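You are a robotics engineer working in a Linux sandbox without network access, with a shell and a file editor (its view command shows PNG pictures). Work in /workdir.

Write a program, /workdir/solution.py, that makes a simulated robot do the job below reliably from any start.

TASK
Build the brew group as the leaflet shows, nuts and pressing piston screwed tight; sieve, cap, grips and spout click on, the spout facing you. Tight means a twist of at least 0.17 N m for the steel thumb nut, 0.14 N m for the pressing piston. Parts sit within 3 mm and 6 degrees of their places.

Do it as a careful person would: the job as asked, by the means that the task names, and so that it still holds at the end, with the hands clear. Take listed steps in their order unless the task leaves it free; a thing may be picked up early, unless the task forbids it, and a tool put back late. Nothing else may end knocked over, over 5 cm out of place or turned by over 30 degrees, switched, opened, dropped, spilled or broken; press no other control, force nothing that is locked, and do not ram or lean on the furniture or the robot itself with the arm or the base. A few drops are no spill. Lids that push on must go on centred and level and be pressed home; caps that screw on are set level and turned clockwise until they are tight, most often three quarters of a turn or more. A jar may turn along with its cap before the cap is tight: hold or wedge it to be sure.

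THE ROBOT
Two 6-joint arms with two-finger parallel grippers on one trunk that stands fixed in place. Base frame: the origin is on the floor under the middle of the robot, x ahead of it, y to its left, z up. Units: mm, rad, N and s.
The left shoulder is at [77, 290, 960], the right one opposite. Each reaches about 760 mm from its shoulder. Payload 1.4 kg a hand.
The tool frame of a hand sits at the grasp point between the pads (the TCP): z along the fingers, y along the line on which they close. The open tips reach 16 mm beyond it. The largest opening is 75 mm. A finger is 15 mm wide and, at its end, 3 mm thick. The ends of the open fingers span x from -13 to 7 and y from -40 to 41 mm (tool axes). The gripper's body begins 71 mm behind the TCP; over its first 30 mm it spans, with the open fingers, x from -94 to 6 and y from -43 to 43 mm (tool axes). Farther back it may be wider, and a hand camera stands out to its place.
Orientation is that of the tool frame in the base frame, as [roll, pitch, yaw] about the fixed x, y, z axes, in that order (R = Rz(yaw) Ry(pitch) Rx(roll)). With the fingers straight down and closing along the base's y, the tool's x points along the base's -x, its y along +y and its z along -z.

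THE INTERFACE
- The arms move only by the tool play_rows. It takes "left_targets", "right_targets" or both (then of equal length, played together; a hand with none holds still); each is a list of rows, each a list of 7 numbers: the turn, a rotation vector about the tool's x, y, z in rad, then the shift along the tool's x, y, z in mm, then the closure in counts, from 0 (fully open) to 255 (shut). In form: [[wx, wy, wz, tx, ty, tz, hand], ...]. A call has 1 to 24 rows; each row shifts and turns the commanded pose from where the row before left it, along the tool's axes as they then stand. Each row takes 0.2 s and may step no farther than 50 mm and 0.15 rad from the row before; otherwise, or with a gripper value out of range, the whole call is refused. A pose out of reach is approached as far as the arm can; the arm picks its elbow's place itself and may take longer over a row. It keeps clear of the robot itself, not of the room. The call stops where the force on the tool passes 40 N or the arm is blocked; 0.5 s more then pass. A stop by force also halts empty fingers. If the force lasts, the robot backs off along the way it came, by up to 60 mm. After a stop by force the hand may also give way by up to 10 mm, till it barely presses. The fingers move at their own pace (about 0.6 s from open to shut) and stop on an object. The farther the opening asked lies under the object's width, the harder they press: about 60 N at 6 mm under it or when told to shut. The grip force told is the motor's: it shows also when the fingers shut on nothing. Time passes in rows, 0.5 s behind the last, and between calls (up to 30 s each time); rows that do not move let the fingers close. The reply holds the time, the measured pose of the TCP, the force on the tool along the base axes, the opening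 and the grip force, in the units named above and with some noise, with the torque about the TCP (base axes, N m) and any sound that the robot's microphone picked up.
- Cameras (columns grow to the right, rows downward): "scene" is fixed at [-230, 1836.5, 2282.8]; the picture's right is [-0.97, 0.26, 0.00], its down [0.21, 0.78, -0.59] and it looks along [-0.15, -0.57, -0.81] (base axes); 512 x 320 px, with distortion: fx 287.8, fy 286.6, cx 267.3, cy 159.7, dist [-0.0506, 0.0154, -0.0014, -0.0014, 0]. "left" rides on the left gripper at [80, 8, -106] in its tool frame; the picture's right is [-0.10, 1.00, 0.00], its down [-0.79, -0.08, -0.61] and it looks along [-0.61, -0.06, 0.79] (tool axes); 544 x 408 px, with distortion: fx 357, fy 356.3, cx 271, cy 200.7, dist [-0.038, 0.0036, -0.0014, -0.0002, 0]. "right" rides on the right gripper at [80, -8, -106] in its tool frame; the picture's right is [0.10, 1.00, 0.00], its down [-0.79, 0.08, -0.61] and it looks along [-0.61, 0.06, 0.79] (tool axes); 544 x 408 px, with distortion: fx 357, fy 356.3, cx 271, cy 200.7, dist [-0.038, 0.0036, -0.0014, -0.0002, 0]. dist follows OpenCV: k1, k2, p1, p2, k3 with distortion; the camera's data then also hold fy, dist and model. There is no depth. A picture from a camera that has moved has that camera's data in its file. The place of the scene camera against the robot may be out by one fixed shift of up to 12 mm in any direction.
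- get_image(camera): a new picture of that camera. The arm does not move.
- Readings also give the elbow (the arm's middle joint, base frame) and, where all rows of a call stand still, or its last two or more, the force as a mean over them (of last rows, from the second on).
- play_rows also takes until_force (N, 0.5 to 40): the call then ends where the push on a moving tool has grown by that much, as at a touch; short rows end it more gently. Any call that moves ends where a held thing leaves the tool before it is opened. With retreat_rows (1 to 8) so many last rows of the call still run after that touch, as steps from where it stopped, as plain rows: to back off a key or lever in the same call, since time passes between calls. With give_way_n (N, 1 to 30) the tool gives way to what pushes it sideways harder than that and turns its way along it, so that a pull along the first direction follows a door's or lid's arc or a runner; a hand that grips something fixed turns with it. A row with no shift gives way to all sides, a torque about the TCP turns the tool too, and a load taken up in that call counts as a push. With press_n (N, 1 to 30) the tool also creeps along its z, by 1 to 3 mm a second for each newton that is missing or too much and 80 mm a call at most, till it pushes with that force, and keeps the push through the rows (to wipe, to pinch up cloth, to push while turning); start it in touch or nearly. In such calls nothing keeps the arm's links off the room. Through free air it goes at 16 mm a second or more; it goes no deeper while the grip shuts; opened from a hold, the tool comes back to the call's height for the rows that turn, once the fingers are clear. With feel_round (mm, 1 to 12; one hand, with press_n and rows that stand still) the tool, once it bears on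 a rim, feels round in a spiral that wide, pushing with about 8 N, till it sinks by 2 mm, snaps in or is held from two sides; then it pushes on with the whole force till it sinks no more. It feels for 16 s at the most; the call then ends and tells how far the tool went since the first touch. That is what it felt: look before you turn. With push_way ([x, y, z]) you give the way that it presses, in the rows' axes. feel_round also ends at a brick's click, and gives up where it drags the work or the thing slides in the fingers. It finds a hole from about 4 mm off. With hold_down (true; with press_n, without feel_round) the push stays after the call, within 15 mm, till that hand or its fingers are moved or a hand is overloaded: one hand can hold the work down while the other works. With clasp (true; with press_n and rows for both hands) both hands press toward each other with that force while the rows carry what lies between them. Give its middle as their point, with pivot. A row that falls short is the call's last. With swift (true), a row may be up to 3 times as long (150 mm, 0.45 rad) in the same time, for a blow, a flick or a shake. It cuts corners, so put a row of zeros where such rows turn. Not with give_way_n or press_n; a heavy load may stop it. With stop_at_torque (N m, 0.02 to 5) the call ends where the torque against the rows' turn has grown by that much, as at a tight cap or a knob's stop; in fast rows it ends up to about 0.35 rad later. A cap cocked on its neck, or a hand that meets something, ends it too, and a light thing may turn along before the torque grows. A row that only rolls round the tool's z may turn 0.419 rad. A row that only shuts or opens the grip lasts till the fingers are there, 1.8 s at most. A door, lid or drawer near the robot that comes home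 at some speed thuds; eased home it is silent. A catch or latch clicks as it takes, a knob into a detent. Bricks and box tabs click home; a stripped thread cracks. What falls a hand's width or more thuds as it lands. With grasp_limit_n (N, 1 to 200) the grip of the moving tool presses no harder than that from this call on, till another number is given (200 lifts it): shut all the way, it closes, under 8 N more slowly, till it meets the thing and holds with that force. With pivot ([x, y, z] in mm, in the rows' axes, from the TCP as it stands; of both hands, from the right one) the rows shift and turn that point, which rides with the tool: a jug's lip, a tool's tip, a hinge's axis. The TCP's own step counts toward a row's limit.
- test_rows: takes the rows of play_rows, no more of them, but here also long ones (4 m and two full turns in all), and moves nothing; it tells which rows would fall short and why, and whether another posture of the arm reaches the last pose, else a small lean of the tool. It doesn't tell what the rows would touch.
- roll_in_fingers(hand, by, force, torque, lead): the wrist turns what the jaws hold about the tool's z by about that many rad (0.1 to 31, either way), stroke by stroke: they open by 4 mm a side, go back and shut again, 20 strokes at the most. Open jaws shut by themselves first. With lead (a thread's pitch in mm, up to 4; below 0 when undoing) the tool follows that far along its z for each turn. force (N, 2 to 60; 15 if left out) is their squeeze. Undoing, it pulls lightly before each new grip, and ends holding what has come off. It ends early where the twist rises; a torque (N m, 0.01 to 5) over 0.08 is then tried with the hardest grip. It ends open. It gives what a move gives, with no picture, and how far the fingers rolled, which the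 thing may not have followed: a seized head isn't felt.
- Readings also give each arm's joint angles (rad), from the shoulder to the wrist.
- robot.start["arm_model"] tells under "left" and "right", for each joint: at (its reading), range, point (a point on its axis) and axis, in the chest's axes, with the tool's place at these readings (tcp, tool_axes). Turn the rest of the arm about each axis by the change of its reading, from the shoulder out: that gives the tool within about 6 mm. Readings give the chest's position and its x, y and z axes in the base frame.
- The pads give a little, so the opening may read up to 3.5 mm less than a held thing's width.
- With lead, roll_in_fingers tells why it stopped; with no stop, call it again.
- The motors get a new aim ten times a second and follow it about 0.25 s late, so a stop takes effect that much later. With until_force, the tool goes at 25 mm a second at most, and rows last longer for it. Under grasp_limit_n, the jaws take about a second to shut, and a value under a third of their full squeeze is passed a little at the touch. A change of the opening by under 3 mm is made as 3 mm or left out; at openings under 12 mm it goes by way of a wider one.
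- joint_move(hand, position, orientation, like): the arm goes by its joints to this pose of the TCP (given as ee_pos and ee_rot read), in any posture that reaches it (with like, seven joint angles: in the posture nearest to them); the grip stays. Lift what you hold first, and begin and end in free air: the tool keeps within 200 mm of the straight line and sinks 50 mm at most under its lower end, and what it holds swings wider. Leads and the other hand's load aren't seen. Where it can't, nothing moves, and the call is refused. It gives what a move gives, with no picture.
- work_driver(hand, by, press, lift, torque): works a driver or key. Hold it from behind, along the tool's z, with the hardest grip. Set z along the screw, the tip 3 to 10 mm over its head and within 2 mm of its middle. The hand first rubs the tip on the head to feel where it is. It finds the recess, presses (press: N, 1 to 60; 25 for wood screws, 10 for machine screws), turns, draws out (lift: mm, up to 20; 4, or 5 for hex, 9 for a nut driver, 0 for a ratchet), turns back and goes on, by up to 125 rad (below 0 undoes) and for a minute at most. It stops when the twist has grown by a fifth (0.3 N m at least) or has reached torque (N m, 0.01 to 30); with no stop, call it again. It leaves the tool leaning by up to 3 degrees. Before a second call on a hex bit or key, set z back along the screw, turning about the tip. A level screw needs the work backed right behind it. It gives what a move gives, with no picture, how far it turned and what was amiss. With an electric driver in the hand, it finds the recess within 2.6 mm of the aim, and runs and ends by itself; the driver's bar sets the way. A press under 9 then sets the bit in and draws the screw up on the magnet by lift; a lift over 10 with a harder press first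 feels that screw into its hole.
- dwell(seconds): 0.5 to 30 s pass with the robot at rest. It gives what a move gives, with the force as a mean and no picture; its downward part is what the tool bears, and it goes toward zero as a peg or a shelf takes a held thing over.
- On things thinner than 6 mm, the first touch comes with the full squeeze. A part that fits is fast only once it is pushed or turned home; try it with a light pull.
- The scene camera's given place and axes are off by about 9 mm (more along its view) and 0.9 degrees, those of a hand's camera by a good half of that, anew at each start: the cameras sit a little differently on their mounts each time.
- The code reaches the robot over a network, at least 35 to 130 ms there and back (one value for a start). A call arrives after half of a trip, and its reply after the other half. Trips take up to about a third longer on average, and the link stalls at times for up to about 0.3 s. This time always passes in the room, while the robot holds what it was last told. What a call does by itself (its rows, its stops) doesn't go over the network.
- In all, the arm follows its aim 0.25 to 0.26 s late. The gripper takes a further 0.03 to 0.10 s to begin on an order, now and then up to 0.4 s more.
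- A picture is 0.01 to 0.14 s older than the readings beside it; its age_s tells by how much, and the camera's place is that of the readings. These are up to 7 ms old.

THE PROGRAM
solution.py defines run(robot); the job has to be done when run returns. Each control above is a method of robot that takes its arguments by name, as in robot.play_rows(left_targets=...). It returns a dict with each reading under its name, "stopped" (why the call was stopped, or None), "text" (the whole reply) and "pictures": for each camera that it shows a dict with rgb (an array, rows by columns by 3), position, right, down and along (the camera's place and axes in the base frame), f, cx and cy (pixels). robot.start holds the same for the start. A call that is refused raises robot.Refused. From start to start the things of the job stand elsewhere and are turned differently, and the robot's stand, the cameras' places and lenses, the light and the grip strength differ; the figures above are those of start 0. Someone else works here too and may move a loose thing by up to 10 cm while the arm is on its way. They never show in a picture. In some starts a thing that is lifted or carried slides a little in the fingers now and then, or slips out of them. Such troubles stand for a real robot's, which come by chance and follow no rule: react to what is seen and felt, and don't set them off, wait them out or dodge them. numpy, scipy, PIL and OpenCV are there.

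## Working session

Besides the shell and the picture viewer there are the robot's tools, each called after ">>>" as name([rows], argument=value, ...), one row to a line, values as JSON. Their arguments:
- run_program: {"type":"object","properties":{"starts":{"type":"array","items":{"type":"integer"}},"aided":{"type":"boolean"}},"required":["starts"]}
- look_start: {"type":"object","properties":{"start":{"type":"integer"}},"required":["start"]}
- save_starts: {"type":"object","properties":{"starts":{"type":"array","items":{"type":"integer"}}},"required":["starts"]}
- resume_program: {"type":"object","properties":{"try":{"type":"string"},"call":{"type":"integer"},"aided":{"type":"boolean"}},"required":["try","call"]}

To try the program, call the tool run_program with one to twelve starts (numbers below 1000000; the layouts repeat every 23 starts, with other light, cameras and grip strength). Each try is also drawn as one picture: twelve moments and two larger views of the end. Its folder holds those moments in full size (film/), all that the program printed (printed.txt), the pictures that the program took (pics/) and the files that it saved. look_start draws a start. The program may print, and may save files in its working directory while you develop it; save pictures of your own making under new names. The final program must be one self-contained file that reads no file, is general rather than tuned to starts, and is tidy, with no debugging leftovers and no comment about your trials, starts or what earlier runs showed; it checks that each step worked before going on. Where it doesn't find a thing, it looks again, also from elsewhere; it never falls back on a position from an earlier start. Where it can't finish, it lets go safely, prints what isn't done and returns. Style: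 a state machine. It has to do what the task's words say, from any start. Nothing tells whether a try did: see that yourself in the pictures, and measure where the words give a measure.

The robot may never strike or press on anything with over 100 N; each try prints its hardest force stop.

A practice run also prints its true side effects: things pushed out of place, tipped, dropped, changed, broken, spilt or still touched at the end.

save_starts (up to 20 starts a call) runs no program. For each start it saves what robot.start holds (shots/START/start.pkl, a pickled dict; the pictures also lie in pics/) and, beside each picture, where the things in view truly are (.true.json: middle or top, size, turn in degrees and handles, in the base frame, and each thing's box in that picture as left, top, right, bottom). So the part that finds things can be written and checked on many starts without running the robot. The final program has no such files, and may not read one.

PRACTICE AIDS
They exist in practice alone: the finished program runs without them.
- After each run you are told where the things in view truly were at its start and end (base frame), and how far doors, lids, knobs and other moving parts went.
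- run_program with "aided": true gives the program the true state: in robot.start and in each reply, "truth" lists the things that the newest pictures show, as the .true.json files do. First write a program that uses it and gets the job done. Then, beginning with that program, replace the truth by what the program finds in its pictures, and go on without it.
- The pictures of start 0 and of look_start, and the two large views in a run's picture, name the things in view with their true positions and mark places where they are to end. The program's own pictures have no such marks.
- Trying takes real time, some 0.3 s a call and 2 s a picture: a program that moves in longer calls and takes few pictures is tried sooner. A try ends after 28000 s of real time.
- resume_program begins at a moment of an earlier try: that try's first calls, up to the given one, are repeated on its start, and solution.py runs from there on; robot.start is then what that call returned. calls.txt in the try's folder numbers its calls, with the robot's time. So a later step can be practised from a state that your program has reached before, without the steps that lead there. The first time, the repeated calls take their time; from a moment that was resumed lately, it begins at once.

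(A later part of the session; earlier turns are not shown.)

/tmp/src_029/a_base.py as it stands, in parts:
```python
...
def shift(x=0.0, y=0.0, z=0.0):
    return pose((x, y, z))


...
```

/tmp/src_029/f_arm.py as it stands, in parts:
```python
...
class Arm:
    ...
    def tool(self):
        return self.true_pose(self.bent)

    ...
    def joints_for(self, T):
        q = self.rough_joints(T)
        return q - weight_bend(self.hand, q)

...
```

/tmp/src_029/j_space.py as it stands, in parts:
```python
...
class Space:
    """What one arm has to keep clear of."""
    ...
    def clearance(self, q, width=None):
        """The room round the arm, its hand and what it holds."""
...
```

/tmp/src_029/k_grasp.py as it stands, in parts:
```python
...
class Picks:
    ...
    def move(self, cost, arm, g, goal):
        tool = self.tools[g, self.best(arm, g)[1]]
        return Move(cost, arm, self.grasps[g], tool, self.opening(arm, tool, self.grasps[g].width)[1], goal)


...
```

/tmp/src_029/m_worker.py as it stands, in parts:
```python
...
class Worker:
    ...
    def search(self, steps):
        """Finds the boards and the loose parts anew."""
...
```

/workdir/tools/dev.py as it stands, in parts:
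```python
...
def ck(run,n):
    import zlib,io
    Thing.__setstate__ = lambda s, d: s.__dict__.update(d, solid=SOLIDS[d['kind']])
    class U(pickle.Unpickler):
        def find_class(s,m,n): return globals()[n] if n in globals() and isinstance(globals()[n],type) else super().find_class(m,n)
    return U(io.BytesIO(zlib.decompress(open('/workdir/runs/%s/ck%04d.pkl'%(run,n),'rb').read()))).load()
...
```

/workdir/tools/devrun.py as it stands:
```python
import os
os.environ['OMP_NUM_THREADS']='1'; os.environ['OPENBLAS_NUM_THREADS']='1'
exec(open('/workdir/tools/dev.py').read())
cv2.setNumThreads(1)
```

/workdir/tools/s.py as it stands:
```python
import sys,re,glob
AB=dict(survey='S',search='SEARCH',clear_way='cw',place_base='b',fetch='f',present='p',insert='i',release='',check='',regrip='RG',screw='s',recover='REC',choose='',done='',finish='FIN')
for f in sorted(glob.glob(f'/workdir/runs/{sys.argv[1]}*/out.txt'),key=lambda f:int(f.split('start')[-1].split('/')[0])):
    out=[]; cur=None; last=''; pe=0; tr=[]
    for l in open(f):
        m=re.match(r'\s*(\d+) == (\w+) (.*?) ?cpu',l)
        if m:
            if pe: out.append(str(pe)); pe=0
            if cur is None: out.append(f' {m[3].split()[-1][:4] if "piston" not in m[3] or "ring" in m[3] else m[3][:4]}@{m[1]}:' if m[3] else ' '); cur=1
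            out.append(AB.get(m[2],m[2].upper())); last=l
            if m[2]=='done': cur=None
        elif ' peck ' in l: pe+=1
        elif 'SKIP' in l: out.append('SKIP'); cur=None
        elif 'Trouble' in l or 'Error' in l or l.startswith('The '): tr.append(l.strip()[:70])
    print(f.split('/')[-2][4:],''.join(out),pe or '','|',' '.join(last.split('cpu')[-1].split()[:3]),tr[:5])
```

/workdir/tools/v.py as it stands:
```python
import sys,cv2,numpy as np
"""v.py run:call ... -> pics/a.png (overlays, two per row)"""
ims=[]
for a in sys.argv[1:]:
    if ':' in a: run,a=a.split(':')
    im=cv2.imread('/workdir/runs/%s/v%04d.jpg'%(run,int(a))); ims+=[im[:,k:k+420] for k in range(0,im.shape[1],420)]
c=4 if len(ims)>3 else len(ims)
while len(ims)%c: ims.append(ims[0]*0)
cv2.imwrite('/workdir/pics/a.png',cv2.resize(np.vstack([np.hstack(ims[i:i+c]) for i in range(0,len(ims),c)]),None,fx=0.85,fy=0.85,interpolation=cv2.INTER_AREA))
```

>>> run_program(starts=[36,34,32,42,39,30], aided=true)

```text
start 36: the program ran to its end; ended at 2629 s after 1168 calls; force stops 0; side effects: none; picture: runs/029_start36/film.png
truly, at the start (base frame, mm): brew group base middle [490.0, 94.0, 810.0], turned 12.0 degrees; ejector piston middle [386.0, 241.0, 770.0], turned -89.0 degrees; locking pin middle [674.0, 343.0, 747.0], turned 51.0 degrees; piston ring middle [384.0, 366.0, 758.0], turned -89.0 degrees; brew cylinder middle [495.0, 282.0, 770.0], turned 61.0 degrees; side frame middle [580.0, 360.0, 801.0], turned -89.0 degrees; long spring middle [474.0, 423.0, 777.0], turned -89.0 degrees; side frame middle [581.0, 270.0, 801.0], turned -89.0 degrees; head plate middle [633.0, -101.0, 757.0], turned -64.0 degrees; valve plunger middle [638.0, -317.0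, 763.0], turned -86.0 degrees; coffee sieve middle [383.0, 436.0, 758.0], turned -89.0 degrees; steel thumb nut middle [494.0, -138.0, 755.0], turned -107.0 degrees; steel thumb nut middle [492.0, -206.0, 755.0], turned -33.0 degrees; pressing piston middle [462.0, -302.0, 778.0], turned -35.0 degrees; valve cap middle [337.0, -90.0, 752.0], turned -55.0 degrees; coffee spout middle [334.0, -213.0, 749.0], turned -5.0 degrees
truly, at the end (base frame, mm): brew group base middle [374.0, 48.0, 810.0], turned -89.0 degrees; locking pin middle [361.0, 42.0, 768.0], turned -86.0 degrees; brew cylinder middle [374.0, 48.0, 804.0], turned -89.0 degrees; long spring middle [374.0, 8.0, 831.0], turned -137.0 degrees; side frame middle [373.0, 104.0, 809.0], turned -88.0 degrees; side frame middle [375.0, -8.0, 809.0], turned -89.0 degrees; head plate middle [374.0, 49.0, 869.0], turned -88.0 degrees; coffee sieve middle [374.0, 48.0, 800.0], turned 22.0 degrees; steel thumb nut middle [373.0, 88.0, 875.0], turned -20.0 degrees; steel thumb nut middle [375.0, 8.0, 875.0], turned 18.0 degrees; pressing piston middle [374.0, 49.0, 875.0], turned 68.0 degrees; valve cap middle [374.0, 49.0, 917.0], turned -32.0 degrees; coffee spout middle [362.0, 48.0, 929.0], turned -88.0 degrees; release grip middle [371.0, 116.0, 875.0], turned -88.0 degrees; release grip middle [376.0, -18.0, 875.0], turned 92.0 degrees; brew group parts board middle [490.0, 336.0, 755.0], turned -90.0 degrees

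start 34: the program ran to its end; ended at 1217 s after 529 calls; force stops 0; side effects: none; picture: runs/029_start34/film.png
truly, at the start (base frame, mm): brew group base middle [543.0, 93.0, 810.0], turned 167.0 degrees; ejector piston middle [442.0, 243.0, 770.0], turned 165.0 degrees; locking pin middle [411.0, 322.0, 755.0], turned 120.0 degrees; piston ring middle [416.0, 395.0, 758.0], turned -86.0 degrees; brew cylinder middle [513.0, 302.0, 770.0], turned -86.0 degrees; long spring middle [506.0, 397.0, 777.0], turned -86.0 degrees; side frame middle [611.0, 400.0, 801.0], turned -86.0 degrees; long spring middle [501.0, 457.0, 777.0], turned -86.0 degrees; side frame middle [618.0, 310.0, 801.0], turned -86.0 degrees; head plate middle [698.0, -184.0, 755.0], turned 78.0 degrees; coffee sieve middle [410.0, 465.0, 758.0], turned -86.0 degrees; steel thumb nut middle [503.0, -133.0, 755.0], turned -127.0 degrees; pressing piston middle [559.0, -281.0, 778.0], turned -44.0 degrees; valve cap middle [447.0, -276.0, 760.0], turned 88.0 degrees; release grip middle [639.0, -25.0, 747.0], turned -31.0 degrees; brew group parts board middle [523.0, 373.0, 755.0], turned -86.0 degrees
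truly, at the end (base frame, mm): brew group base middle [382.0, 81.0, 810.0], turned -90.0 degrees; ejector piston middle [382.0, 81.0, 778.0], turned 90.0 degrees; brew cylinder middle [513.0, 302.0, 770.0], turned -86.0 degrees; side frame middle [611.0, 400.0, 801.0], turned -86.0 degrees; side frame middle [618.0, 310.0, 801.0], turned -86.0 degrees; head plate middle [698.0, -184.0, 755.0], turned 78.0 degrees; coffee sieve middle [509.0, 188.0, 743.0], turned 158.0 degrees; steel thumb nut middle [606.0, -147.0, 755.0], turned -141.0 degrees; steel thumb nut middle [503.0, -133.0, 755.0], turned -127.0 degrees; pressing piston middle [559.0, -281.0, 778.0], turned -44.0 degrees; valve cap middle [447.0, -276.0, 760.0], turned 88.0 degrees; coffee spout middle [475.0, -228.0, 757.0], turned 159.0 degrees; brew group parts board middle [523.0, 373.0, 755.0], turned -86.0 degrees; brew group leaflet middle [842.0, 172.0, 873.0], turned -91.0 degrees; brew group fittings board middle [539.0, -177.0, 748.0], turned -90.0 degrees

start 32: the program ran to its end; ended at 2469 s after 1177 calls; force stops 0; side effects: none; picture: runs/029_start32/film.png
truly, at the start (base frame, mm): brew group base middle [498.0, 22.0, 810.0], turned 4.0 degrees; ejector piston middle [325.0, 537.0, 754.0], turned -45.0 degrees; locking pin middle [411.0, 406.0, 755.0], turned 61.0 degrees; piston ring middle [297.0, 297.0, 758.0], turned -85.0 degrees; brew cylinder middle [399.0, 173.0, 770.0], turned 7.0 degrees; long spring middle [387.0, 299.0, 777.0], turned -85.0 degrees; side frame middle [492.0, 303.0, 801.0], turned -85.0 degrees; long spring middle [383.0, 359.0, 777.0], turned -85.0 degrees; side frame middle [500.0, 213.0, 801.0], turned -85.0 degrees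; head plate middle [561.0, -241.0, 763.0], turned -106.0 degrees; valve plunger middle [303.0, -254.0, 763.0], turned 143.0 degrees; coffee sieve middle [292.0, 367.0, 758.0], turned -85.0 degrees; steel thumb nut middle [439.0, -290.0, 755.0], turned -144.0 degrees; steel thumb nut middle [440.0, -245.0, 755.0], turned -1.0 degrees; pressing piston middle [494.0, -370.0, 778.0], turned -174.0 degrees; valve cap middle [359.0, -396.0, 760.0], turned 31.0 degrees
truly, at the end (base frame, mm): brew group base middle [375.0, -8.0, 810.0], turned -90.0 degrees; brew cylinder middle [376.0, -8.0, 804.0], turned -90.0 degrees; side frame middle [375.0, 48.0, 809.0], turned -90.0 degrees; side frame middle [375.0, -64.0, 809.0], turned -90.0 degrees; head plate middle [375.0, -7.0, 869.0], turned -89.0 degrees; steel thumb nut middle [375.0, -48.0, 875.0], turned -90.0 degrees; pressing piston middle [375.0, -7.0, 875.0], turned -76.0 degrees; valve cap middle [375.0, -7.0, 917.0], turned -5.0 degrees; coffee spout middle [363.0, -3.0, 929.0], turned -109.0 degrees; release grip middle [376.0, -74.0, 875.0], turned -90.0 degrees; brew group parts board middle [406.0, 277.0, 755.0], turned -86.0 degrees; brew group fittings board middle [441.0, -277.0, 748.0], turned -90.0 degrees; panel dial rack middle [571.0, 505.0, 749.0], turned -90.0 degrees

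start 42: the program ran to its end; ended at 2777 s after 1259 calls; force stops 0; side effects: none; picture: runs/029_start42/film.png
truly, at the start (base frame, mm): brew group base middle [571.0, 4.0, 810.0], turned 2.0 degrees; ejector piston middle [397.0, 257.0, 770.0], turned -63.0 degrees; locking pin middle [639.0, 144.0, 755.0], turned -108.0 degrees; piston ring middle [421.0, 317.0, 758.0], turned -92.0 degrees; brew cylinder middle [511.0, 168.0, 770.0], turned -32.0 degrees; long spring middle [511.0, 309.0, 777.0], turned -92.0 degrees; side frame middle [616.0, 301.0, 801.0], turned -92.0 degrees; long spring middle [513.0, 369.0, 777.0], turned -92.0 degrees; side frame middle [613.0, 211.0, 801.0], turned -92.0 degrees; head plate middle [686.0, -280.0, 760.0], turned 21.0 degrees; valve plunger middle [449.0, -375.0, 763.0], turned -48.0 degrees; steel thumb nut middle [549.0, -171.0, 755.0], turned -89.0 degrees; steel thumb nut middle [545.0, -253.0, 755.0], turned -95.0 degrees; pressing piston middle [543.0, -345.0, 778.0], turned -121.0 degrees; valve cap middle [376.0, -294.0, 752.0], turned 112.0 degrees; coffee spout middle [480.0, -244.0, 757.0], turned 27.0 degrees
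truly, at the end (base frame, mm): brew group base middle [381.0, 5.0, 810.0], turned -89.0 degrees; locking pin middle [366.0, -1.0, 768.0], turned -92.0 degrees; brew cylinder middle [381.0, 4.0, 804.0], turned -89.0 degrees; long spring middle [381.0, -35.0, 831.0], turned -144.0 degrees; side frame middle [380.0, 61.0, 809.0], turned -89.0 degrees; long spring middle [380.0, 45.0, 831.0], turned -144.0 degrees; side frame middle [381.0, -51.0, 809.0], turned -89.0 degrees; head plate middle [381.0, 6.0, 869.0], turned 91.0 degrees; coffee sieve middle [380.0, 5.0, 800.0], turned 141.0 degrees; steel thumb nut middle [380.0, 45.0, 875.0], turned -34.0 degrees; steel thumb nut middle [381.0, -35.0, 875.0], turned -3.0 degrees; pressing piston middle [381.0, 6.0, 875.0], turned -26.0 degrees; valve cap middle [381.0, 6.0, 917.0], turned -122.0 degrees; coffee spout middle [369.0, 5.0, 929.0], turned -89.0 degrees; release grip middle [379.0, 73.0, 875.0], turned 91.0 degrees; release grip middle [382.0, -61.0, 875.0], turned -89.0 degrees

start 39: the program ran to its end; ended at 2359 s after 1090 calls; force stops 0; side effects: none; picture: runs/029_start39/film.png
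truly, at the start (base frame, mm): brew group base middle [489.0, -8.0, 810.0], turned -73.0 degrees; ejector piston middle [366.0, 189.0, 770.0], turned -61.0 degrees; locking pin middle [397.0, 236.0, 755.0], turned -88.0 degrees; piston ring middle [385.0, 301.0, 758.0], turned -88.0 degrees; brew cylinder middle [478.0, 203.0, 770.0], turned -88.0 degrees; side frame middle [580.0, 296.0, 801.0], turned -88.0 degrees; long spring middle [473.0, 358.0, 777.0], turned -88.0 degrees; side frame middle [583.0, 207.0, 801.0], turned -88.0 degrees; head plate middle [649.0, -150.0, 755.0], turned -97.0 degrees; valve plunger middle [394.0, -144.0, 763.0], turned 57.0 degrees; coffee sieve middle [383.0, 370.0, 758.0], turned -88.0 degrees; steel thumb nut middle [486.0, -194.0, 755.0], turned -39.0 degrees; pressing piston middle [474.0, -378.0, 778.0], turned -163.0 degrees; valve cap middle [334.0, -209.0, 752.0], turned -6.0 degrees; coffee spout middle [655.0, -288.0, 749.0], turned 106.0 degrees; release grip middle [379.0, -205.0, 755.0], turned 1.0 degrees
truly, at the end (base frame, mm): brew group base middle [371.0, 0.0, 810.0], turned -89.0 degrees; locking pin middle [358.0, -6.0, 768.0], turned -89.0 degrees; brew cylinder middle [371.0, 0.0, 804.0], turned -89.0 degrees; long spring middle [372.0, -39.0, 831.0], turned -132.0 degrees; side frame middle [371.0, 56.0, 809.0], turned -89.0 degrees; side frame middle [372.0, -56.0, 809.0], turned -89.0 degrees; head plate middle [371.0, 0.0, 869.0], turned -88.0 degrees; coffee sieve middle [371.0, 0.0, 801.0], turned 41.0 degrees; steel thumb nut middle [372.0, -40.0, 875.0], turned 128.0 degrees; steel thumb nut middle [371.0, 40.0, 875.0], turned 20.0 degrees; pressing piston middle [371.0, 0.0, 875.0],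 turned -69.0 degrees; valve cap middle [371.0, 0.0, 917.0], turned -60.0 degrees; coffee spout middle [359.0, 0.0, 929.0], turned -89.0 degrees; release grip middle [369.0, 67.0, 875.0], turned 91.0 degrees; release grip middle [373.0, -67.0, 875.0], turned 92.0 degrees; brew group fittings board middle [491.0, -275.0, 748.0], turned -90.0 degrees

start 30: the program ran to its end; ended at 782 s after 294 calls; force stops 0; side effects: bg piston on the floor; picture: runs/029_start30/film.png
truly, at the start (base frame, mm): brew group base middle [507.0, 104.0, 810.0], turned 5.0 degrees; ejector piston middle [338.0, 268.0, 762.0], turned -123.0 degrees; piston ring middle [386.0, 405.0, 758.0], turned -90.0 degrees; brew cylinder middle [476.0, 305.0, 770.0], turned -90.0 degrees; long spring middle [476.0, 400.0, 777.0], turned -90.0 degrees; side frame middle [581.0, 395.0, 801.0], turned -90.0 degrees; long spring middle [476.0, 460.0, 777.0], turned -90.0 degrees; side frame middle [581.0, 305.0, 801.0], turned -90.0 degrees; head plate middle [591.0, -140.0, 763.0], turned -90.0 degrees; valve plunger middle [358.0, -105.0, 763.0], turned 58.0 degrees; coffee sieve middle [386.0, 475.0, 758.0], turned -90.0 degrees; steel thumb nut middle [532.0, -53.0, 755.0], turned 42.0 degrees; steel thumb nut middle [524.0, -153.0, 755.0], turned 31.0 degrees; pressing piston middle [501.0, -210.0, 778.0], turned -90.0 degrees; valve cap middle [442.0, -196.0, 760.0], turned 136.0 degrees; release grip middle [550.0, -285.0, 755.0], turned 162.0 degrees
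truly, at the end (base frame, mm): brew group base middle [466.0, 74.0, 810.0], turned -86.0 degrees; brew cylinder middle [476.0, 305.0, 770.0], turned -90.0 degrees; side frame middle [581.0, 395.0, 801.0], turned -90.0 degrees; side frame middle [581.0, 305.0, 801.0], turned -90.0 degrees; head plate middle [591.0, -140.0, 763.0], turned -90.0 degrees; valve plunger middle [358.0, -105.0, 763.0], turned 58.0 degrees; coffee sieve middle [380.0, -206.0, 751.0], turned -52.0 degrees; steel thumb nut middle [532.0, -53.0, 755.0], turned 42.0 degrees; steel thumb nut middle [524.0, -153.0, 755.0], turned 31.0 degrees; pressing piston middle [501.0, -210.0, 778.0], turned -90.0 degrees; valve cap middle [442.0, -196.0, 760.0], turned 136.0 degrees; coffee spout middle [647.0, -165.0, 749.0], turned 165.0 degrees; release grip middle [550.0, -285.0, 755.0], turned 162.0 degrees; brew group parts board middle [491.0, 375.0, 755.0], turned -90.0 degrees; brew group fittings board middle [491.0, -175.0, 748.0], turned -90.0 degrees; panel dial rack middle [621.0, 605.0, 749.0], turned -90.0 degrees
```

```bash
cd /workdir; python3 tools/s.py 029 | cut -c1-800; ls runs/029_start36 | grep -v "^ck\|^v[0-9]"
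```

```text
start30  ejec@0:ScwcwbbbbbSEARCHffSEARCHSEARCHSEARCH  | 279 wall 1564 []
start32  ejec@0:Scwcwcwbbbbfpi3 pin@184:ffpi2 ring@231:cwbbbbbfpi3TAMP siev@328:fpi3 cyli@363:fpi1 spri@386:fpi6pi1 spri@484:fpi1 fram@509:fpi3 fram@545:fpi3 plat@578:fpi1 nut@602:fpi1sss nut@703:fpi4ss pres@817:fpi3s plun@876:fpi1 cap@900:fpi1 spou@926:fffpi1RGi grip@1005:fpi6pi6 grip@1087:fpi6pi3 FIN  | 230 wall 5542 ['The brew group is built.']
start34  ejec@0:Scwcwcwcwcwbbbbbfpi2 pin@217:ffpi1 ring@266:cwbbbbbfpi3TAMPTAMPTAMP siev@400:fffffffff  | 201 wall 2208 []
start36  ejec@0:Scwcwbbbbbfpi6 pin@189:fffpi1 ring@254:cwbbbbbfpi3TAMPTAMPTAMP siev@379:fpi1 cyli@405:fpi1 spri@438:fpi1 spri@462:fpi1 fram@488:fpi3 fram@522:ffpi6pi6pi5 plat@639:fpi4 nut@682:fpi2ss nut@775:fpi2ss pres@866:fpi1s plun@923:ffpi2 cap@972:fpi2 spou@1004:fpi1 grip@1030:fpi6pi6 grip@1114:ffpi4 FIN  | 286 wall 5819 ['The piston ring does not sit right.']
start39  ejec@0:Scwcwbbfpi6 pin@145:fpi1 ring@175:cwbbbbbfpi3TAMPTAMPTAMP siev@321:fpi6RGi cyli@400:fpi1 spri@430:fpi1 spri@455:fpi1 fram@476:fpi6pi6 fram@562:fpi1 plat@584:fpi1 nut@620:fpi6ss nut@734:fpi3ss pres@839:fpi3s plun@900:fpi1 cap@926:fpi2 spou@959:ffpi2 grip@1017:fpi3 grip@1048:fpi3 FIN  | 219 wall 5283 ['The piston ring does not sit right.']
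start42  ejec@0:Scwcwcwbbbbbfpi3 pin@191:fpi6pi6pi4 ring@308:cwbbbbbbfpi2TAMP siev@399:fpi3 cyli@433:fpi2 spri@472:fpi3 spri@504:fpi1pi3 fram@549:fpi3 fram@587:fpi6pi6pi3 plat@710:fpi2 nut@747:fpi2sss nut@861:fpi1sss pres@981:fpi3s plun@1044:fpi1 cap@1067:ffpi1 spou@1109:fpi1 grip@1135:fpi6pi1 grip@1202:ffpi3 FIN  | 322 wall 6047 ['The brew group is built.']
calls.txt
film
film.png
motion.pkl
out.txt
pics
printed.txt
solution.py
```

View /workdir/runs/029_start36/film.png

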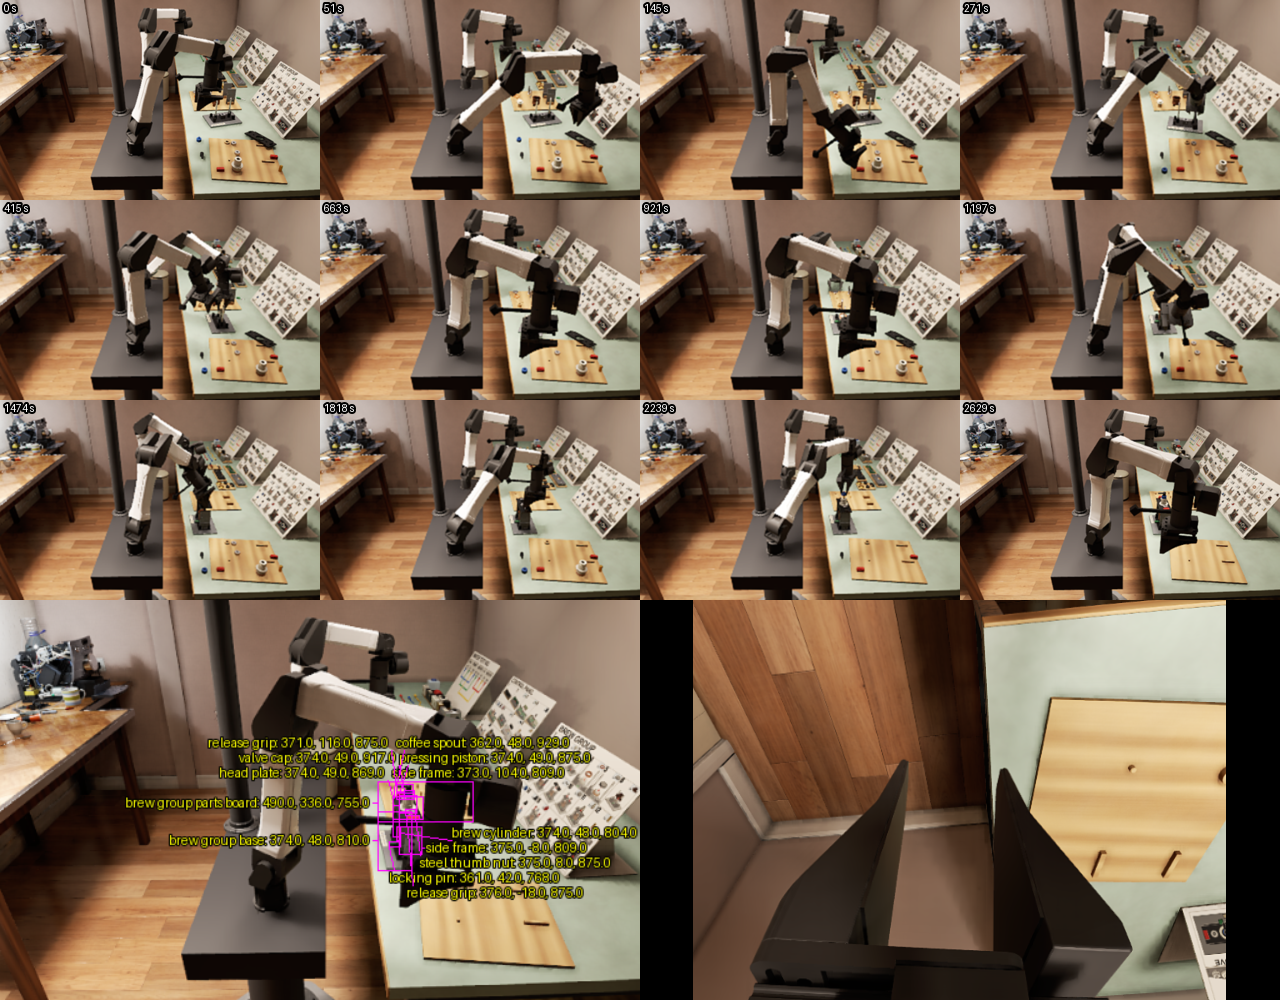

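```bash
cd /workdir; for s in 32 34 36 39 42; do echo "--- $s"; awk '/== fetch piston ring/{f=1} /== done sieve/{f=0} f' runs/029_start$s/out.txt | grep -v "settle\|== \|over\|plan" | sed 's/shift.*mine/mine/' | cut -c1-175 | head -32; done
```

```text
--- 32
 282   take piston ring left 0.75 [0.16, 0.97, 0.12]
 289   shut 4.3 5.8 1.1 [0.4, -1.2, 1.7, 0.1, 0.1, 0.1]
 295   scores [0.61, 0.55, 0.63, 0.41] hand [0.2, -2.2, 1.1, -5.0, -0.6, -0.4] mine [-1.5, 2.8, 69.4] true [-2.0, 3.0, 71.0] tilt 2 z [807.0, 815.0]
 298   scores [0.6, 0.57, 0.64, 0.47] hand [-0.0, 0.0, 0.7, 3.5, 0.8, -0.2] mine [-1.0, 1.6, 71.0] true [-1.0, 2.0, 72.0] tilt 3 z [808.0, 816.0]
 301   scores [0.61, 0.54, 0.65, 0.48] hand [0.04, -0.06, -0.1, 0.2, 0.13, -0.01] mine [0.7, -0.1, 67.6] true [1.0, 0.0, 69.0] tilt 0 z [806.0, 812.0]
 305   peck [0.37, 0.04, -0.35, 0.75, 0.12, 0.08]
 308   peck [0.6, 0.45, -0.03, 0.99, 0.13, 0.02]
 312   peck [1.3, -0.1, -1.0, 0.7, -0.2, 0.1]
 313   stir [-1.3, -0.6, -3.2, 0.5, 0.3, -0.0]
 323   tamp 1.3 [-11.0, -1.4, 12.6]
 324   tamp [-12.7, -1.3, 12.4]
 328   misfit piston ring 0.42 [0.04, -0.91, -0.08, -0.85, -0.39, -0.17] mine [0.3, -1.2, 51.4] true [0.0, 0.0, 53.0] tilt 0 z [790.0, 796.0]
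 333   take sieve left 0.64 [1.6, 2.7, 2.1]
 336   shut 37.1 37.8 0.47 [-0.19, 0.32, -0.26, -0.13, -0.08, -0.02]
 343   scores [0.68, 0.57, 0.59, 0.33, 0.53] hand [-0.0, -0.7, -0.4, -1.0, 0.1, -0.0] mine [2.1, 0.9, 69.9] true [1.0, 1.0, 71.0] tilt 1 z [807.0, 814.0]
 351   peck [-0.31, -0.06, -0.65, -0.18, -0.13, -0.13]
 354   peck [0.21, -0.26, -0.46, -0.32, -0.22, -0.09]
 357   peck [-0.2, -0.8, -2.2, -0.4, -0.2, -0.2]
 358   push 11.0 1.5 [1.2, -0.7, 0.1, -0.5, -0.1, 0.1]
 359    ! left 831.8 None ['heard: snap']
 359   push 22 0 [1.0, -0.5, -1.0, -0.3, -0.1, -0.0]
 363   misfit sieve 0.61 [-0.3, 0.3, 0.2, -1.5, -0.8, 0.3] mine [-0.3, 0.2, 58.6] true [0.0, 1.0, 60.0] tilt 0 z [796.0, 803.0]
--- 34
 314   take piston ring left 0.71 [-0.03, 0.7, -0.01]
 321   shut 4.3 5.8 2.1 [-1.0, 2.0, 0.6, 0.2, -0.0, -0.3]
 327   scores [0.59, 0.5, 0.55, 0.49] hand [0.0, 0.1, 0.7, 2.6, -0.2, -0.1] mine [-2.7, -1.0, 70.2] true [-3.0, -1.0, 71.0] tilt 3 z [807.0, 815.0]
 330   scores [0.58, 0.49, 0.57, 0.47] hand [-0.06, 0.19, 0.26, 0.09, 0.13, 0.04] mine [-1.6, -0.1, 68.2] true [-1.0, 0.0, 69.0] tilt 1 z [806.0, 813.0]
 333   peck [0.4, -0.86, -0.51, 0.91, 0.01, 0.3]
 341   peck [0.9, 1.6, 0.2, 1.7, 0.0, 0.3]
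 345   peck [1.2, -0.3, -1.0, 1.2, -0.1, 0.4]
 346   stir [-2.2, -0.3, -3.4, 1.4, 0.6, 0.3]
 355   tamp 1.3 [-5.7, -0.5, 22.8]
 356   tamp [-6.3, 0.5, 23.6]
 360   anew piston ring 0.45 [0.4, 0.5, 7.9, 4.3, 18.9, 9.6]
 360   misfit piston ring 0.48 [0.1, -0.0, 5.9, 2.3, 17.8, 0.0] mine [1.1, -0.8, 57.7] true [1.0, 0.0, 59.0] tilt 21 z [788.0, 810.0]
 365   anew piston ring 0.57 [1.0, 0.6, 5.0, -2.7, 26.1, 6.2]
 365   misfit piston ring 0.58 [0.4, -0.1, 6.4, -0.9, 20.2, -0.0] mine [1.3, -0.7, 58.1] true [1.0, 0.0, 59.0] tilt 21 z [788.0, 810.0]
 371   tamp 1.0 [-5.6, -2.2, 22.6]
 372   tamp [-6.2, -1.8, 23.4]
 376   anew piston ring 0.57 [1.0, 0.4, 6.1, 5.4, 28.6, 5.2]
 376   misfit piston ring 0.59 [0.1, 0.1, 5.9, 2.3, 17.4, 0.5] mine [1.0, -0.7, 57.7] true [1.0, 0.0, 59.0] tilt 21 z [788.0, 810.0]
 381   anew piston ring 0.48 [0.2, 1.0, 8.1, 3.1, 15.8, -4.5]
 381   misfit piston ring 0.47 [-0.1, -0.2, 7.6, -0.4, 13.5, 0.5] mine [0.5, -0.9, 59.2] true [1.0, 0.0, 59.0] tilt 21 z [788.0, 810.0]
 390   tamp 1.6 [-5.9, -2.0, 22.2]
 391   tamp [-6.4, -1.8, 23.2]
 395   anew piston ring 0.7 [1.1, 1.4, 8.8, -3.9, 18.8, -8.5]
 395   misfit piston ring 0.75 [-0.3, 1.1, 4.3, 1.1, 19.2, 0.5] mine [0.6, 0.4, 55.9] true [1.0, 0.0, 59.0] tilt 21 z [788.0, 810.0]
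 400   anew piston ring 0.5 [0.2, 0.9, 8.2, 3.9, 15.0, -1.5]
 400   misfit piston ring 0.49 [-0.2, -0.1, 7.6, -0.4, 13.4, -0.3] mine [0.3, -0.9, 59.2] true [1.0, 0.0, 59.0] tilt 21 z [788.0, 810.0]
 403   take sieve left 0.62 [-1.0, 0.0, 0.2]
 406   shut 37.1 37.8 1.2 [-0.94, -0.92, 0.1, -0.09, 0.04, 0.23]
 415   found sieve 0.42 [513.0, 187.0, 743.0] yaw 5 lean 0 off [2.2, -0.9, 0.4] true yaw -173.0 tilt 0
 417   take sieve left 0.38 [-0.3, 0.24, -0.2]
 423   shut 36.9 37.8 0.47 [0.74, -0.1, 0.96, -0.24, 0.97, 0.15]
 432   found sieve 0.42 [512.0, 188.0, 743.0] yaw 5 lean 0 off [1.9, 0.3, 0.4] true yaw -178.0 tilt 0
--- 36
 301   take piston ring left 0.75 [-0.1, 0.11, 0.03]
 306   shut 4.3 5.8 1.1 [-0.0, 1.3, 0.4, -0.2, 0.1, -0.1]
 312   scores [0.64, 0.51, 0.65, 0.62] hand [-0.0, -1.0, -0.1, -0.7, 0.4, -0.3] mine [-0.6, 2.1, 70.5] true [0.0, 1.0, 72.0] tilt 1 z [808.0, 815.0]
 314   peck [1.0, -0.7, -0.8, 0.4, -0.1, -0.3]
 316   peck [0.41, 0.34, -0.53, 0.8, 0.11, -0.24]
 323   peck [0.43, 0.1, -0.59, 0.74, 0.07, -0.24]
 324   stir [-2.6, -1.6, -3.4, 0.4, 0.7, -0.2]
 333   tamp 1.1 [-6.0, -0.2, 24.2]
 334   tamp [-6.8, 0.6, 24.5]
 338   anew piston ring 0.53 [-1.0, 0.6, 5.2, 3.2, -0.3, 0.2]
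 338   misfit piston ring 0.53 [-0.5, 0.2, 4.3, -2.4, 1.2, 0.1] mine [-0.4, -0.4, 55.9] true [-0.0, -1.0, 58.0] tilt 15 z [788.0, 807.0]
 343   anew piston ring 0.66 [-0.2, 0.4, 3.6, 0.2, 10.8, 4.8]
 343   misfit piston ring 0.69 [-0.1, 0.6, 4.8, 3.3, 14.0, 0.3] mine [0.6, -0.2, 56.3] true [-0.0, -1.0, 58.0] tilt 15 z [788.0, 807.0]
 352   tamp 1.8 [-4.2, -0.3, 23.7]
 353   tamp [-5.1, 0.1, 24.0]
 357   anew piston ring 0.78 [-0.8, 0.8, 2.8, 12.8, 17.2, -0.5]
 357   misfit piston ring 0.76 [-0.8, 0.6, 3.5, 4.0, 15.2, -0.5] mine [-0.1, -0.4, 55.0] true [-0.0, -1.0, 58.0] tilt 15 z [788.0, 807.0]
 362   anew piston ring 0.75 [-0.4, 0.1, 4.7, 0.3, 16.1, -9.6]
 362   misfit piston ring 0.75 [-0.2, 0.3, 4.6, 2.1, 14.9, 0.4] mine [0.4, -0.6, 56.1] true [-0.0, -1.0, 58.0] tilt 15 z [788.0, 807.0]
 369   tamp 1.1 [-5.8, -0.6, 24.2]
 370   tamp [-6.3, -0.3, 24.4]
 374   anew piston ring 0.72 [-1.3, 1.3, 4.6, 5.3, 2.5, 1.7]
 374   misfit piston ring 0.72 [-1.1, 1.5, 2.9, -0.5, 6.2, 0.4] mine [-0.9, 0.7, 54.5] true [-0.0, -1.0, 58.0] tilt 15 z [788.0, 807.0]
 379   anew piston ring 0.74 [-0.4, 0.2, 4.6, 2.8, 16.2, 8.5]
 379   misfit piston ring 0.74 [-0.1, 0.3, 4.5, 2.0, 15.1, 0.0] mine [0.4, -0.7, 56.0] true [-0.0, -1.0, 58.0] tilt 15 z [788.0, 807.0]
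 383   take sieve left 0.3 [-0.77, -0.36, -0.41]
 389   shut 37.0 37.8 1.2 [0.2, -0.3, 2.3, -0.5, -0.1, 0.1]
 396   scores [0.65, 0.46, 0.7, 0.5, 0.54] hand [-0.2, -1.8, -0.9, 0.9, 0.6, 0.2] mine [0.0, -3.3, 69.8] true [-1.1, -3.0, 71.0] tilt 0 z [808.0, 814.0]
 399   peck [-0.1, 0.9, -2.2, 2.1, 1.2, 0.1]
 400   push 11.0 1.5 [-1.1, 2.6, -0.2, 1.9, 1.1, 0.4]
 401    ! left 957.0 None ['heard: snap']
 401   push 22 0 [-1.0, 2.4, -1.7, 2.0, 1.2, 0.3]
--- 39
 226   take piston ring left 0.72 [0.2, -1.2, 0.2]
 231   shut 4.3 5.8 0.92 [0.23, -0.9, 0.72, -0.12, 0.02, 0.16]
 237   scores [0.63, 0.51, 0.61, 0.53] hand [-0.1, -1.2, 1.0, 0.2, 0.4, -0.3] mine [-3.3, 2.6, 71.3] true [-4.0, 2.1, 72.0] tilt 0 z [809.0, 816.0]
 241   peck [0.7, -0.7, -1.0, 1.1, -0.4, 0.6]
 246   peck [1.3, -0.4, -1.0, 1.5, -0.5, 0.7]
 251   peck [0.1, -0.3, -0.8, 1.5, -0.2, 0.7]
 252   stir [-3.5, -0.7, -2.1, 1.4, 0.6, 0.6]
 265   tamp 5.7 [-5.0, 5.2, 26.5]
 266   tamp [-5.1, 4.9, 26.7]
 270   misfit piston ring 0.45 [-0.6, 1.3, 2.7, 6.2, 7.2, -0.4] mine [-0.3, 0.5, 54.1] true [1.0, -0.0, 59.0] tilt 20 z [788.0, 810.0]
 276   anew piston ring 0.5 [0.8, -0.9, 4.1, -1.9, 24.1, 4.0]
 276   misfit piston ring 0.5 [0.5, 0.2, 5.7, -0.0, 19.8, 0.5] mine [1.3, -0.1, 57.0] true [1.0, -0.0, 59.0] tilt 20 z [788.0, 810.0]
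 286   tamp 1.8 [-4.7, 1.1, 24.8]
 287   tamp [-5.1, 1.3, 25.3]
 291   anew piston ring 0.58 [-1.6, 2.2, 0.4, 16.6, 26.6, -11.0]
 291   misfit piston ring 0.56 [-0.3, 0.6, 3.6, 11.0, 15.1, 0.3] mine [0.4, -0.4, 54.9] true [1.0, -0.0, 59.0] tilt 20 z [788.0, 810.0]
 297   anew piston ring 0.42 [0.4, -0.5, 4.6, -0.8, 19.5, 6.3]
 297   misfit piston ring 0.43 [0.3, 0.0, 5.7, 0.8, 19.4, 0.1] mine [1.2, -0.3, 56.9] true [1.0, -0.0, 59.0] tilt 20 z [788.0, 810.0]
 310   tamp 5.9 [-0.8, 3.5, 25.2]
 311   tamp [-1.1, 3.0, 25.5]
 315   anew piston ring 0.44 [-1.1, 2.0, 0.9, 25.2, 14.0, 10.3]
 315   misfit piston ring 0.44 [-0.4, 0.8, 2.4, 10.3, 10.6, 0.2] mine [0.1, -0.1, 53.8] true [1.0, -0.0, 59.0] tilt 20 z [788.0, 809.0]
 321   anew piston ring 0.51 [0.1, -0.3, 4.9, -3.5, 19.7, -8.8]
 321   misfit piston ring 0.5 [0.3, -0.0, 5.6, -0.2, 19.7, 0.3] mine [1.1, -0.3, 56.9] true [1.0, -0.0, 59.0] tilt 20 z [788.0, 809.0]
 325   take sieve left 0.68 [-0.7, -1.5, 0.1]
 331   shut 37.0 37.8 1.4 [1.2, -0.9, -0.3, 0.1, -0.1, 0.3]
 338   scores [0.63, 0.5, 0.66, 0.33, 0.57] hand [-0.2, -1.3, -1.1, 0.2, 0.9, 0.1] mine [-1.5, -1.3, 70.0] true [-2.0, -1.0, 71.0] tilt 1 z [808.0, 815.0]
 344   peck [-0.6, 2.6, 4.4, 1.9, 0.9, 0.5]
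 350   peck [-1.2, 2.3, 2.5, 1.4, 1.1, 0.5]
 358   peck [-0.9, 2.1, 2.3, 1.2, 0.9, 0.5]
 359   stir [-1.6, 3.6, 1.6, 1.1, 0.9, 0.8]
 367   peck [-2.2, 3.0, 2.2, 0.4, 1.2, 0.8]
--- 42
 364   take piston ring left 0.71 [-0.27, -0.33, 0.7]
 371   shut 4.5 5.8 1.5 [-1.3, -0.5, 0.6, 0.3, 0.1, -0.2]
 377   scores [0.58, 0.42, 0.51, 0.46] hand [0.2, 0.7, 1.3, -0.3, -0.1, 0.2] mine [0.7, 1.6, 71.2] true [1.0, 2.0, 72.0] tilt 1 z [809.0, 815.0]
 381   peck [-0.01, -0.29, -0.21, 0.08, -0.7, -0.05]
 386   peck [0.3, -0.5, -1.4, 0.3, -0.9, -0.1]
 394   tamp 1.0 [-10.1, -2.4, 19.3]
 395   tamp [-11.5, -2.8, 15.2]
 399   misfit piston ring 0.38 [-0.1, -0.3, -1.6, -1.3, -1.8, 0.2] mine [-0.3, -0.5, 50.1] true [-1.0, 1.0, 53.0] tilt 0 z [790.0, 796.0]
 403   take sieve left 0.44 [-0.6, 0.42, -0.28]
 406   shut 37.0 37.8 0.82 [-0.28, 0.59, 0.86, 0.08, -0.1, -0.11]
 413   scores [0.64, 0.52, 0.58, 0.28, 0.55] hand [-0.1, 0.1, 2.0, -0.7, 0.1, -0.0] mine [0.4, 0.3, 72.1] true [0.0, 1.0, 73.0] tilt 1 z [810.0, 817.0]
 417   peck [0.27, 0.13, 0.27, 0.28, -0.06, -0.19]
 422   peck [0.29, -0.75, -0.34, 0.18, -0.26, -0.29]
 426   peck [0.64, -0.35, -0.37, 0.27, -0.35, -0.26]
 427   stir [0.5, -0.8, -2.6, -0.0, 0.4, -0.1]
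 428   push 11.0 1.5 [1.3, -1.0, -0.3, 0.1, 0.5, -0.0]
 429    ! left 994.2 None ['heard: snap']
 429   push 22 0 [0.5, -2.0, -0.9, 0.2, 0.8, -0.1]
 433   misfit sieve 0.53 [0.1, 0.0, 0.5, -1.7, -0.3, 0.1] mine [-0.0, -0.3, 59.0] true [-0.0, -1.0, 60.0] tilt 0 z [796.0, 803.0]
```

```bash
cd /workdir; cat > /tmp/a.py <<'EOF'
exec(open('/workdir/tools/devrun.py').read())
import re
for s in (32,34,36,39,42):
    run=f'029_start{s}'; L=open(f'runs/{run}/out.txt').read()
    n=int(re.search(r'(\d+) == release piston ring',L)[1]); j=ck(run,n); a=j.move.arm; B=j.worker.base.T@shift(z=48.9)
    T=inv(B)@a.tool@shift(z=TIP); print(s,a.hand,'tip',T[:3,3].round(1),'x',T[:3,0].round(2),'y',T[:3,1].round(2),'z',T[:3,2].round(2))
    sp=Space(a,j.worker.bench,j.thing); a.held=None
    print('   clear shut', [round(float(sp.clearance(a.joints_for(shift(z=-d)@a.tool),0)),1) for d in (0,3,6,9)])
EOF
python3 /tmp/a.py; awk '$1>=323 && $1<=334' runs/029_start36/out.txt | cut -c1-140; python3 tools/v.py 029_start36:338 343; cat src/j_space.py
```

```text
32 left tip [16.1  9.1 12.4] x [ 0.51 -0.86  0.03] y [-0.86 -0.51  0.  ] z [ 0.01 -0.03 -1.  ]
   clear shut [2.1, 0.5, -0.9, -1.6]
34 left tip [17.   8.9 12.8] x [ 0.51 -0.86 -0.02] y [-0.86 -0.51 -0.02] z [ 0.    0.03 -1.  ]
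   clear shut [2.9, 1.2, 0.6, -1.3]
36 left tip [16.2  9.8 12.3] x [ 0.5  -0.87  0.02] y [-0.87 -0.5  -0.01] z [ 0.01 -0.01 -1.  ]
   clear shut [2.1, 0.3, -0.2, -1.9]
39 left tip [17.8  9.5 12.4] x [ 0.51 -0.86  0.02] y [-0.86 -0.51 -0.01] z [ 0.02 -0.02 -1.  ]
   clear shut [3.4, 1.9, 1.1, -1.2]
42 left tip [13.8  8.3 12.8] x [ 0.5  -0.87  0.01] y [-0.87 -0.5   0.01] z [-0.01 -0.01 -1.  ]
   clear shut [2.3, -0.6, -1.6, -1.6]
 323   peck [0.43, 0.1, -0.59, 0.74, 0.07, -0.24]
 324   stir [-2.6, -1.6, -3.4, 0.4, 0.7, -0.2]
 324 == release piston ring cpu 163 wall 1533 pics 68 t 791 rss 301
 326 == tamp piston ring cpu 163 wall 1539 pics 68 t 794 rss 301
 327      settle 3.8 16.9 [1] [0.0, 40.4, 0.0, -2.3, 20.5, 0.0]
 328      settle 4.1 16.9 [1] [0.0, 40.1, 0.0, -0.3, 22.8, 0.0]
 329      settle 3.4 16.5 [1] [0.0, 39.7, 0.0, 0.1, 18.9, 0.0]
 330      settle 2.3 15.9 [1] [0.0, 38.8, 0.0, -0.1, 12.4, 0.0]
 331      settle 1.6 15.6 [1] [0.0, 38.5, 0.0, 1.0, 8.8, 0.0]
 332      settle 1.1 15.4 [1] [0.0, 38.2, 0.0, 1.0, 5.7, 0.0]
 333   tamp 1.1 [-6.0, -0.2, 24.2]
 334   tamp [-6.8, 0.6, 24.5]
# ---------------------------------------------------------------- free space, paths and viewpoints

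TRUNK = (box((-140, 152), (-450, 450), (0, 958)), box((-60, 45), (-45, 45), (0, 2000)))
AMPLE = 20.0
HAND_CORNERS = np.r_[PALM.extremes[::4], CAMERA_ARM.pieces[1].corners, [(-94, y, -54) for y in (-45, 45)]]


def hand_pose(p, heading, pitch=0.0, lean=0.0):
    """Fingers down and their backs toward the heading, then pitched toward the heading."""
    return pose(p) @ turn(Z, heading) @ turn(X, lean) @ turn(Y, np.pi - pitch)


def parking(arm):
    return arm.joints_for(hand_pose((290, 440 * SIDE[arm.hand], 990), 0.2 * SIDE[arm.hand]))


class Space:
    """What one arm has to keep clear of."""

    def __init__(self, arm, bench, but=None, balls=()):
        """Balls cover the other arm."""
        self.arm, self.bench, self.balls = arm, bench, list(balls)
        self.graze, self.give = 2, 0  # how far the fingertips may reach into the floor, and the hand into things: the arm yields
        self.margin = 4  # how much larger than it is the gripper's body counts
        clouds = [thing.cloud for thing in bench.things if thing is not but and thing is not arm.held]
        self.points = np.concatenate([bench.holders, *clouds])
        self.tree = cKDTree(self.points)

    def gap(self, solid, T, points):
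        """How far a solid is from the points, up to what is ample."""
        local = apply(inv(T), points)
        local = local[(abs(local - solid.middle) < solid.half + AMPLE).all(1)]
        return solid.distance(local).min() + self.give if len(local) else AMPLE

    def finger_gap(self, tool, width, points):
        return min(self.gap(solid, tool @ T, points) for solid, T in self.arm.shapes(width)[:2])

    def sunk(self, tool, width):
        """How far the fingers would reach into the floor."""
        return max(0, *[-self.height(apply(tool @ T, solid.extremes)) for solid, T in self.arm.shapes(width)[:2]])

    def height(self, points):
        """How far the lowest of the points is above the table, the boards and the foreign things."""
        floor = on_plan(self.bench.clutter, points)
        if points[:, 2].min() < BOARD_TOP + 2 * AMPLE:
            floor = np.maximum(floor, self.bench.ground(points, 2))
        return (points[:, 2] - floor).min()

    def clearance(self, q, width=None):
        """The room round the arm, its hand and what it holds."""
        arm, T = self.arm, self.arm.true_pose(q)
        centres, radii = arm.balls(q)
        gaps = [AMPLE, (self.tree.query(centres[5:12], distance_upper_bound=100)[0] - radii[5:12]).min() + 3 - 2 * self.margin,
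                self.height(centres[5:12] - radii[5:12, None] * (Z - 0.7 * X))]
        gaps += [(piece.distance(centres[7:]) - radii[7:]).min() - 5 for piece in TRUNK]
        gaps += [(np.linalg.norm(centres[:, None] - c, axis=2) - radii[:, None] - r).min() - 30 for c, r in self.balls]
        if min(gaps) < 0:
            return min(gaps)
        low, high = (centres - radii[:, None])[12:].min(0) - AMPLE, (centres + radii[:, None])[12:].max(0) + AMPLE
        points = self.points[self.points[:, 2] > low[2]]
        points = points[((points > low) & (points < high)).all(1)]
        for k, (solid, place) in enumerate(arm.shapes(width)):
            margin, graze = (0, self.graze) if k < 2 else (self.margin, -4)
            gaps += [self.gap(solid, T @ place, points) - margin, self.height(apply(T @ place, solid.extremes)) + graze]
        if arm.held:
            cloud = apply(T @ arm.in_hand, arm.held.solid.cloud[::3])
            gaps += [self.tree.query(cloud, distance_upper_bound=AMPLE)[0].min() - 2, self.height(cloud)]
            gaps += [(np.linalg.norm(cloud[::5, None] - c, axis=2) - r).min() for c, r in self.balls]
        return min(gaps)

    def passable(self, a, b, ends, margin):
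        """Whether a straight joint path is free. Near the ends of the whole way it may be as tight as they are."""
        path = np.array(stepped(self.arm.hand, [a, b], 12, 0.08))
        for q in path[np.argsort(np.arange(len(path)) * 0.618 % 1)]:
            here = self.arm.true_pose(q)[:3, 3]
            if self.clearance(q) < min(margin, *[gap - 1.5 + 0.12 * np.linalg.norm(here - end) for end, gap in ends]):
                return False
        return True

    def over(self, q):
        """Postures above a posture, some of them drawn back toward the shoulder."""
        T = self.arm.true_pose(q)
        back = unit((SHOULDERS[self.arm.hand] - T[:3, 3]) * [1, 1, 0])
        moves = [up * Z + inward * back for up, inward in ((35, 0), (80, 0), (40, 60), (140, 0), (110, 70), (190, 60), (190, 150))]
        moves += [-60 * T[:3, 2], (0, 90 * SIDE[self.arm.hand], 12), (60, 170 * SIDE[self.arm.hand], 90)]
        postures = self.arm.rough_joints(np.array([pose(move) @ T for move in moves]))
        postures[:, 3] = postures[:, 3].clip(-1.48, 1.48)
        return [*postures[leeway(postures) > 0.03], q - [0, 0.3, 0, 0, 0, 0]]

    def path(self, goal, patient=True):
        """A free way from where the arm is to a goal, or None. Where the usual postures fail, random ones join them."""
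        ends, home = np.array([self.arm.q, goal]), parking(self.arm)
        nodes = [*ends, *self.over(ends[0]), *self.over(goal), *[np.r_[q[0], home[1:]] for q in ends]]
        for count in (0, 60, 150) if patient else (0,):
            moves = RANDOM.normal(0, 50, (count, 3)) + 40 * Z
            scattered = [self.arm.rough_joints(pose(move) @ self.arm.true_pose(q)) for move in moves for q in ends]
            nodes += [q for q in scattered if leeway(q) > 0.05 and self.clearance(q) > 6][:count // 3]
            if (way := self.shortest(np.array(nodes), 5 if count else 12)) is not None:
                return way
        return None

    def shortest(self, nodes, margin):
        """The shortest free way from the first posture to the second, or None."""
        ends = [(self.arm.true_pose(q)[:3, 3], self.clearance(q)) for q in nodes[:2]]
        lengths = np.linalg.norm((nodes[:, None] - nodes) * [4, 4, 3, 2, 2, 1], axis=2) + 0.2
        ways, done = [(0.0, 0.0, [0])], set()
        while ways:
            _, length, way = heapq.heappop(ways)
            if way[-1] in done or len(way) > 1 and not self.passable(*nodes[way[-2:]], ends, margin):
                continue
            if way[-1] == 1:
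                return nodes[way[1:]]
            done.add(way[-1])
            for k in set(range(len(nodes))) - done:
                heapq.heappush(ways, (length + lengths[way[-1], k] + lengths[k, 1] * (k != 1), length + lengths[way[-1], k], way + [k]))
        return None

    def viewpoint(self, points, distance, cameras=(), elevation=50, screens=()):
        """A posture from which the hand's camera sees the points well, and from another side than other cameras."""
        arm, middle = self.arm, points.mean(0)
        sight = unit([0, -0.14, 1])
        options = np.array(list(itertools.product(range(-165, 180, 15), range(-30, 55, 10), (1, 1.2, 1.5, 1.9))))
        poses = np.array([hand_pose(middle, heading * DEG, pitch * DEG) @ pose(-apply(arm.mount, scale * distance * sight))
                          for heading, pitch, scale in options])
        postures, eyes = arm.rough_joints(poses), (poses @ arm.mount)[:, :3, 3]
        costs = 1.5 * np.log(options[:, 2]) + abs(60 - options[:, 1] - elevation) / 90 + 0.05 * abs(postures[:, 5])
        for camera in cameras:
            costs += 1.5 * (unit(eyes - middle) @ unit(camera[:3, 3] - middle)) ** 4
        best = np.inf, None
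        for k in np.argsort(costs):
            if costs[k] < best[0] and leeway(postures[k]) > 0.07 and all(self.clearance(postures[k], w) > 14 for w in (WIDEST, 24)):
                hidden = View(None, [Link(pose(eyes[k]))], screens).hidden(points).mean()
                best = min(best, (costs[k] + 2 * hidden, postures[k]), key=first)
        return best
```

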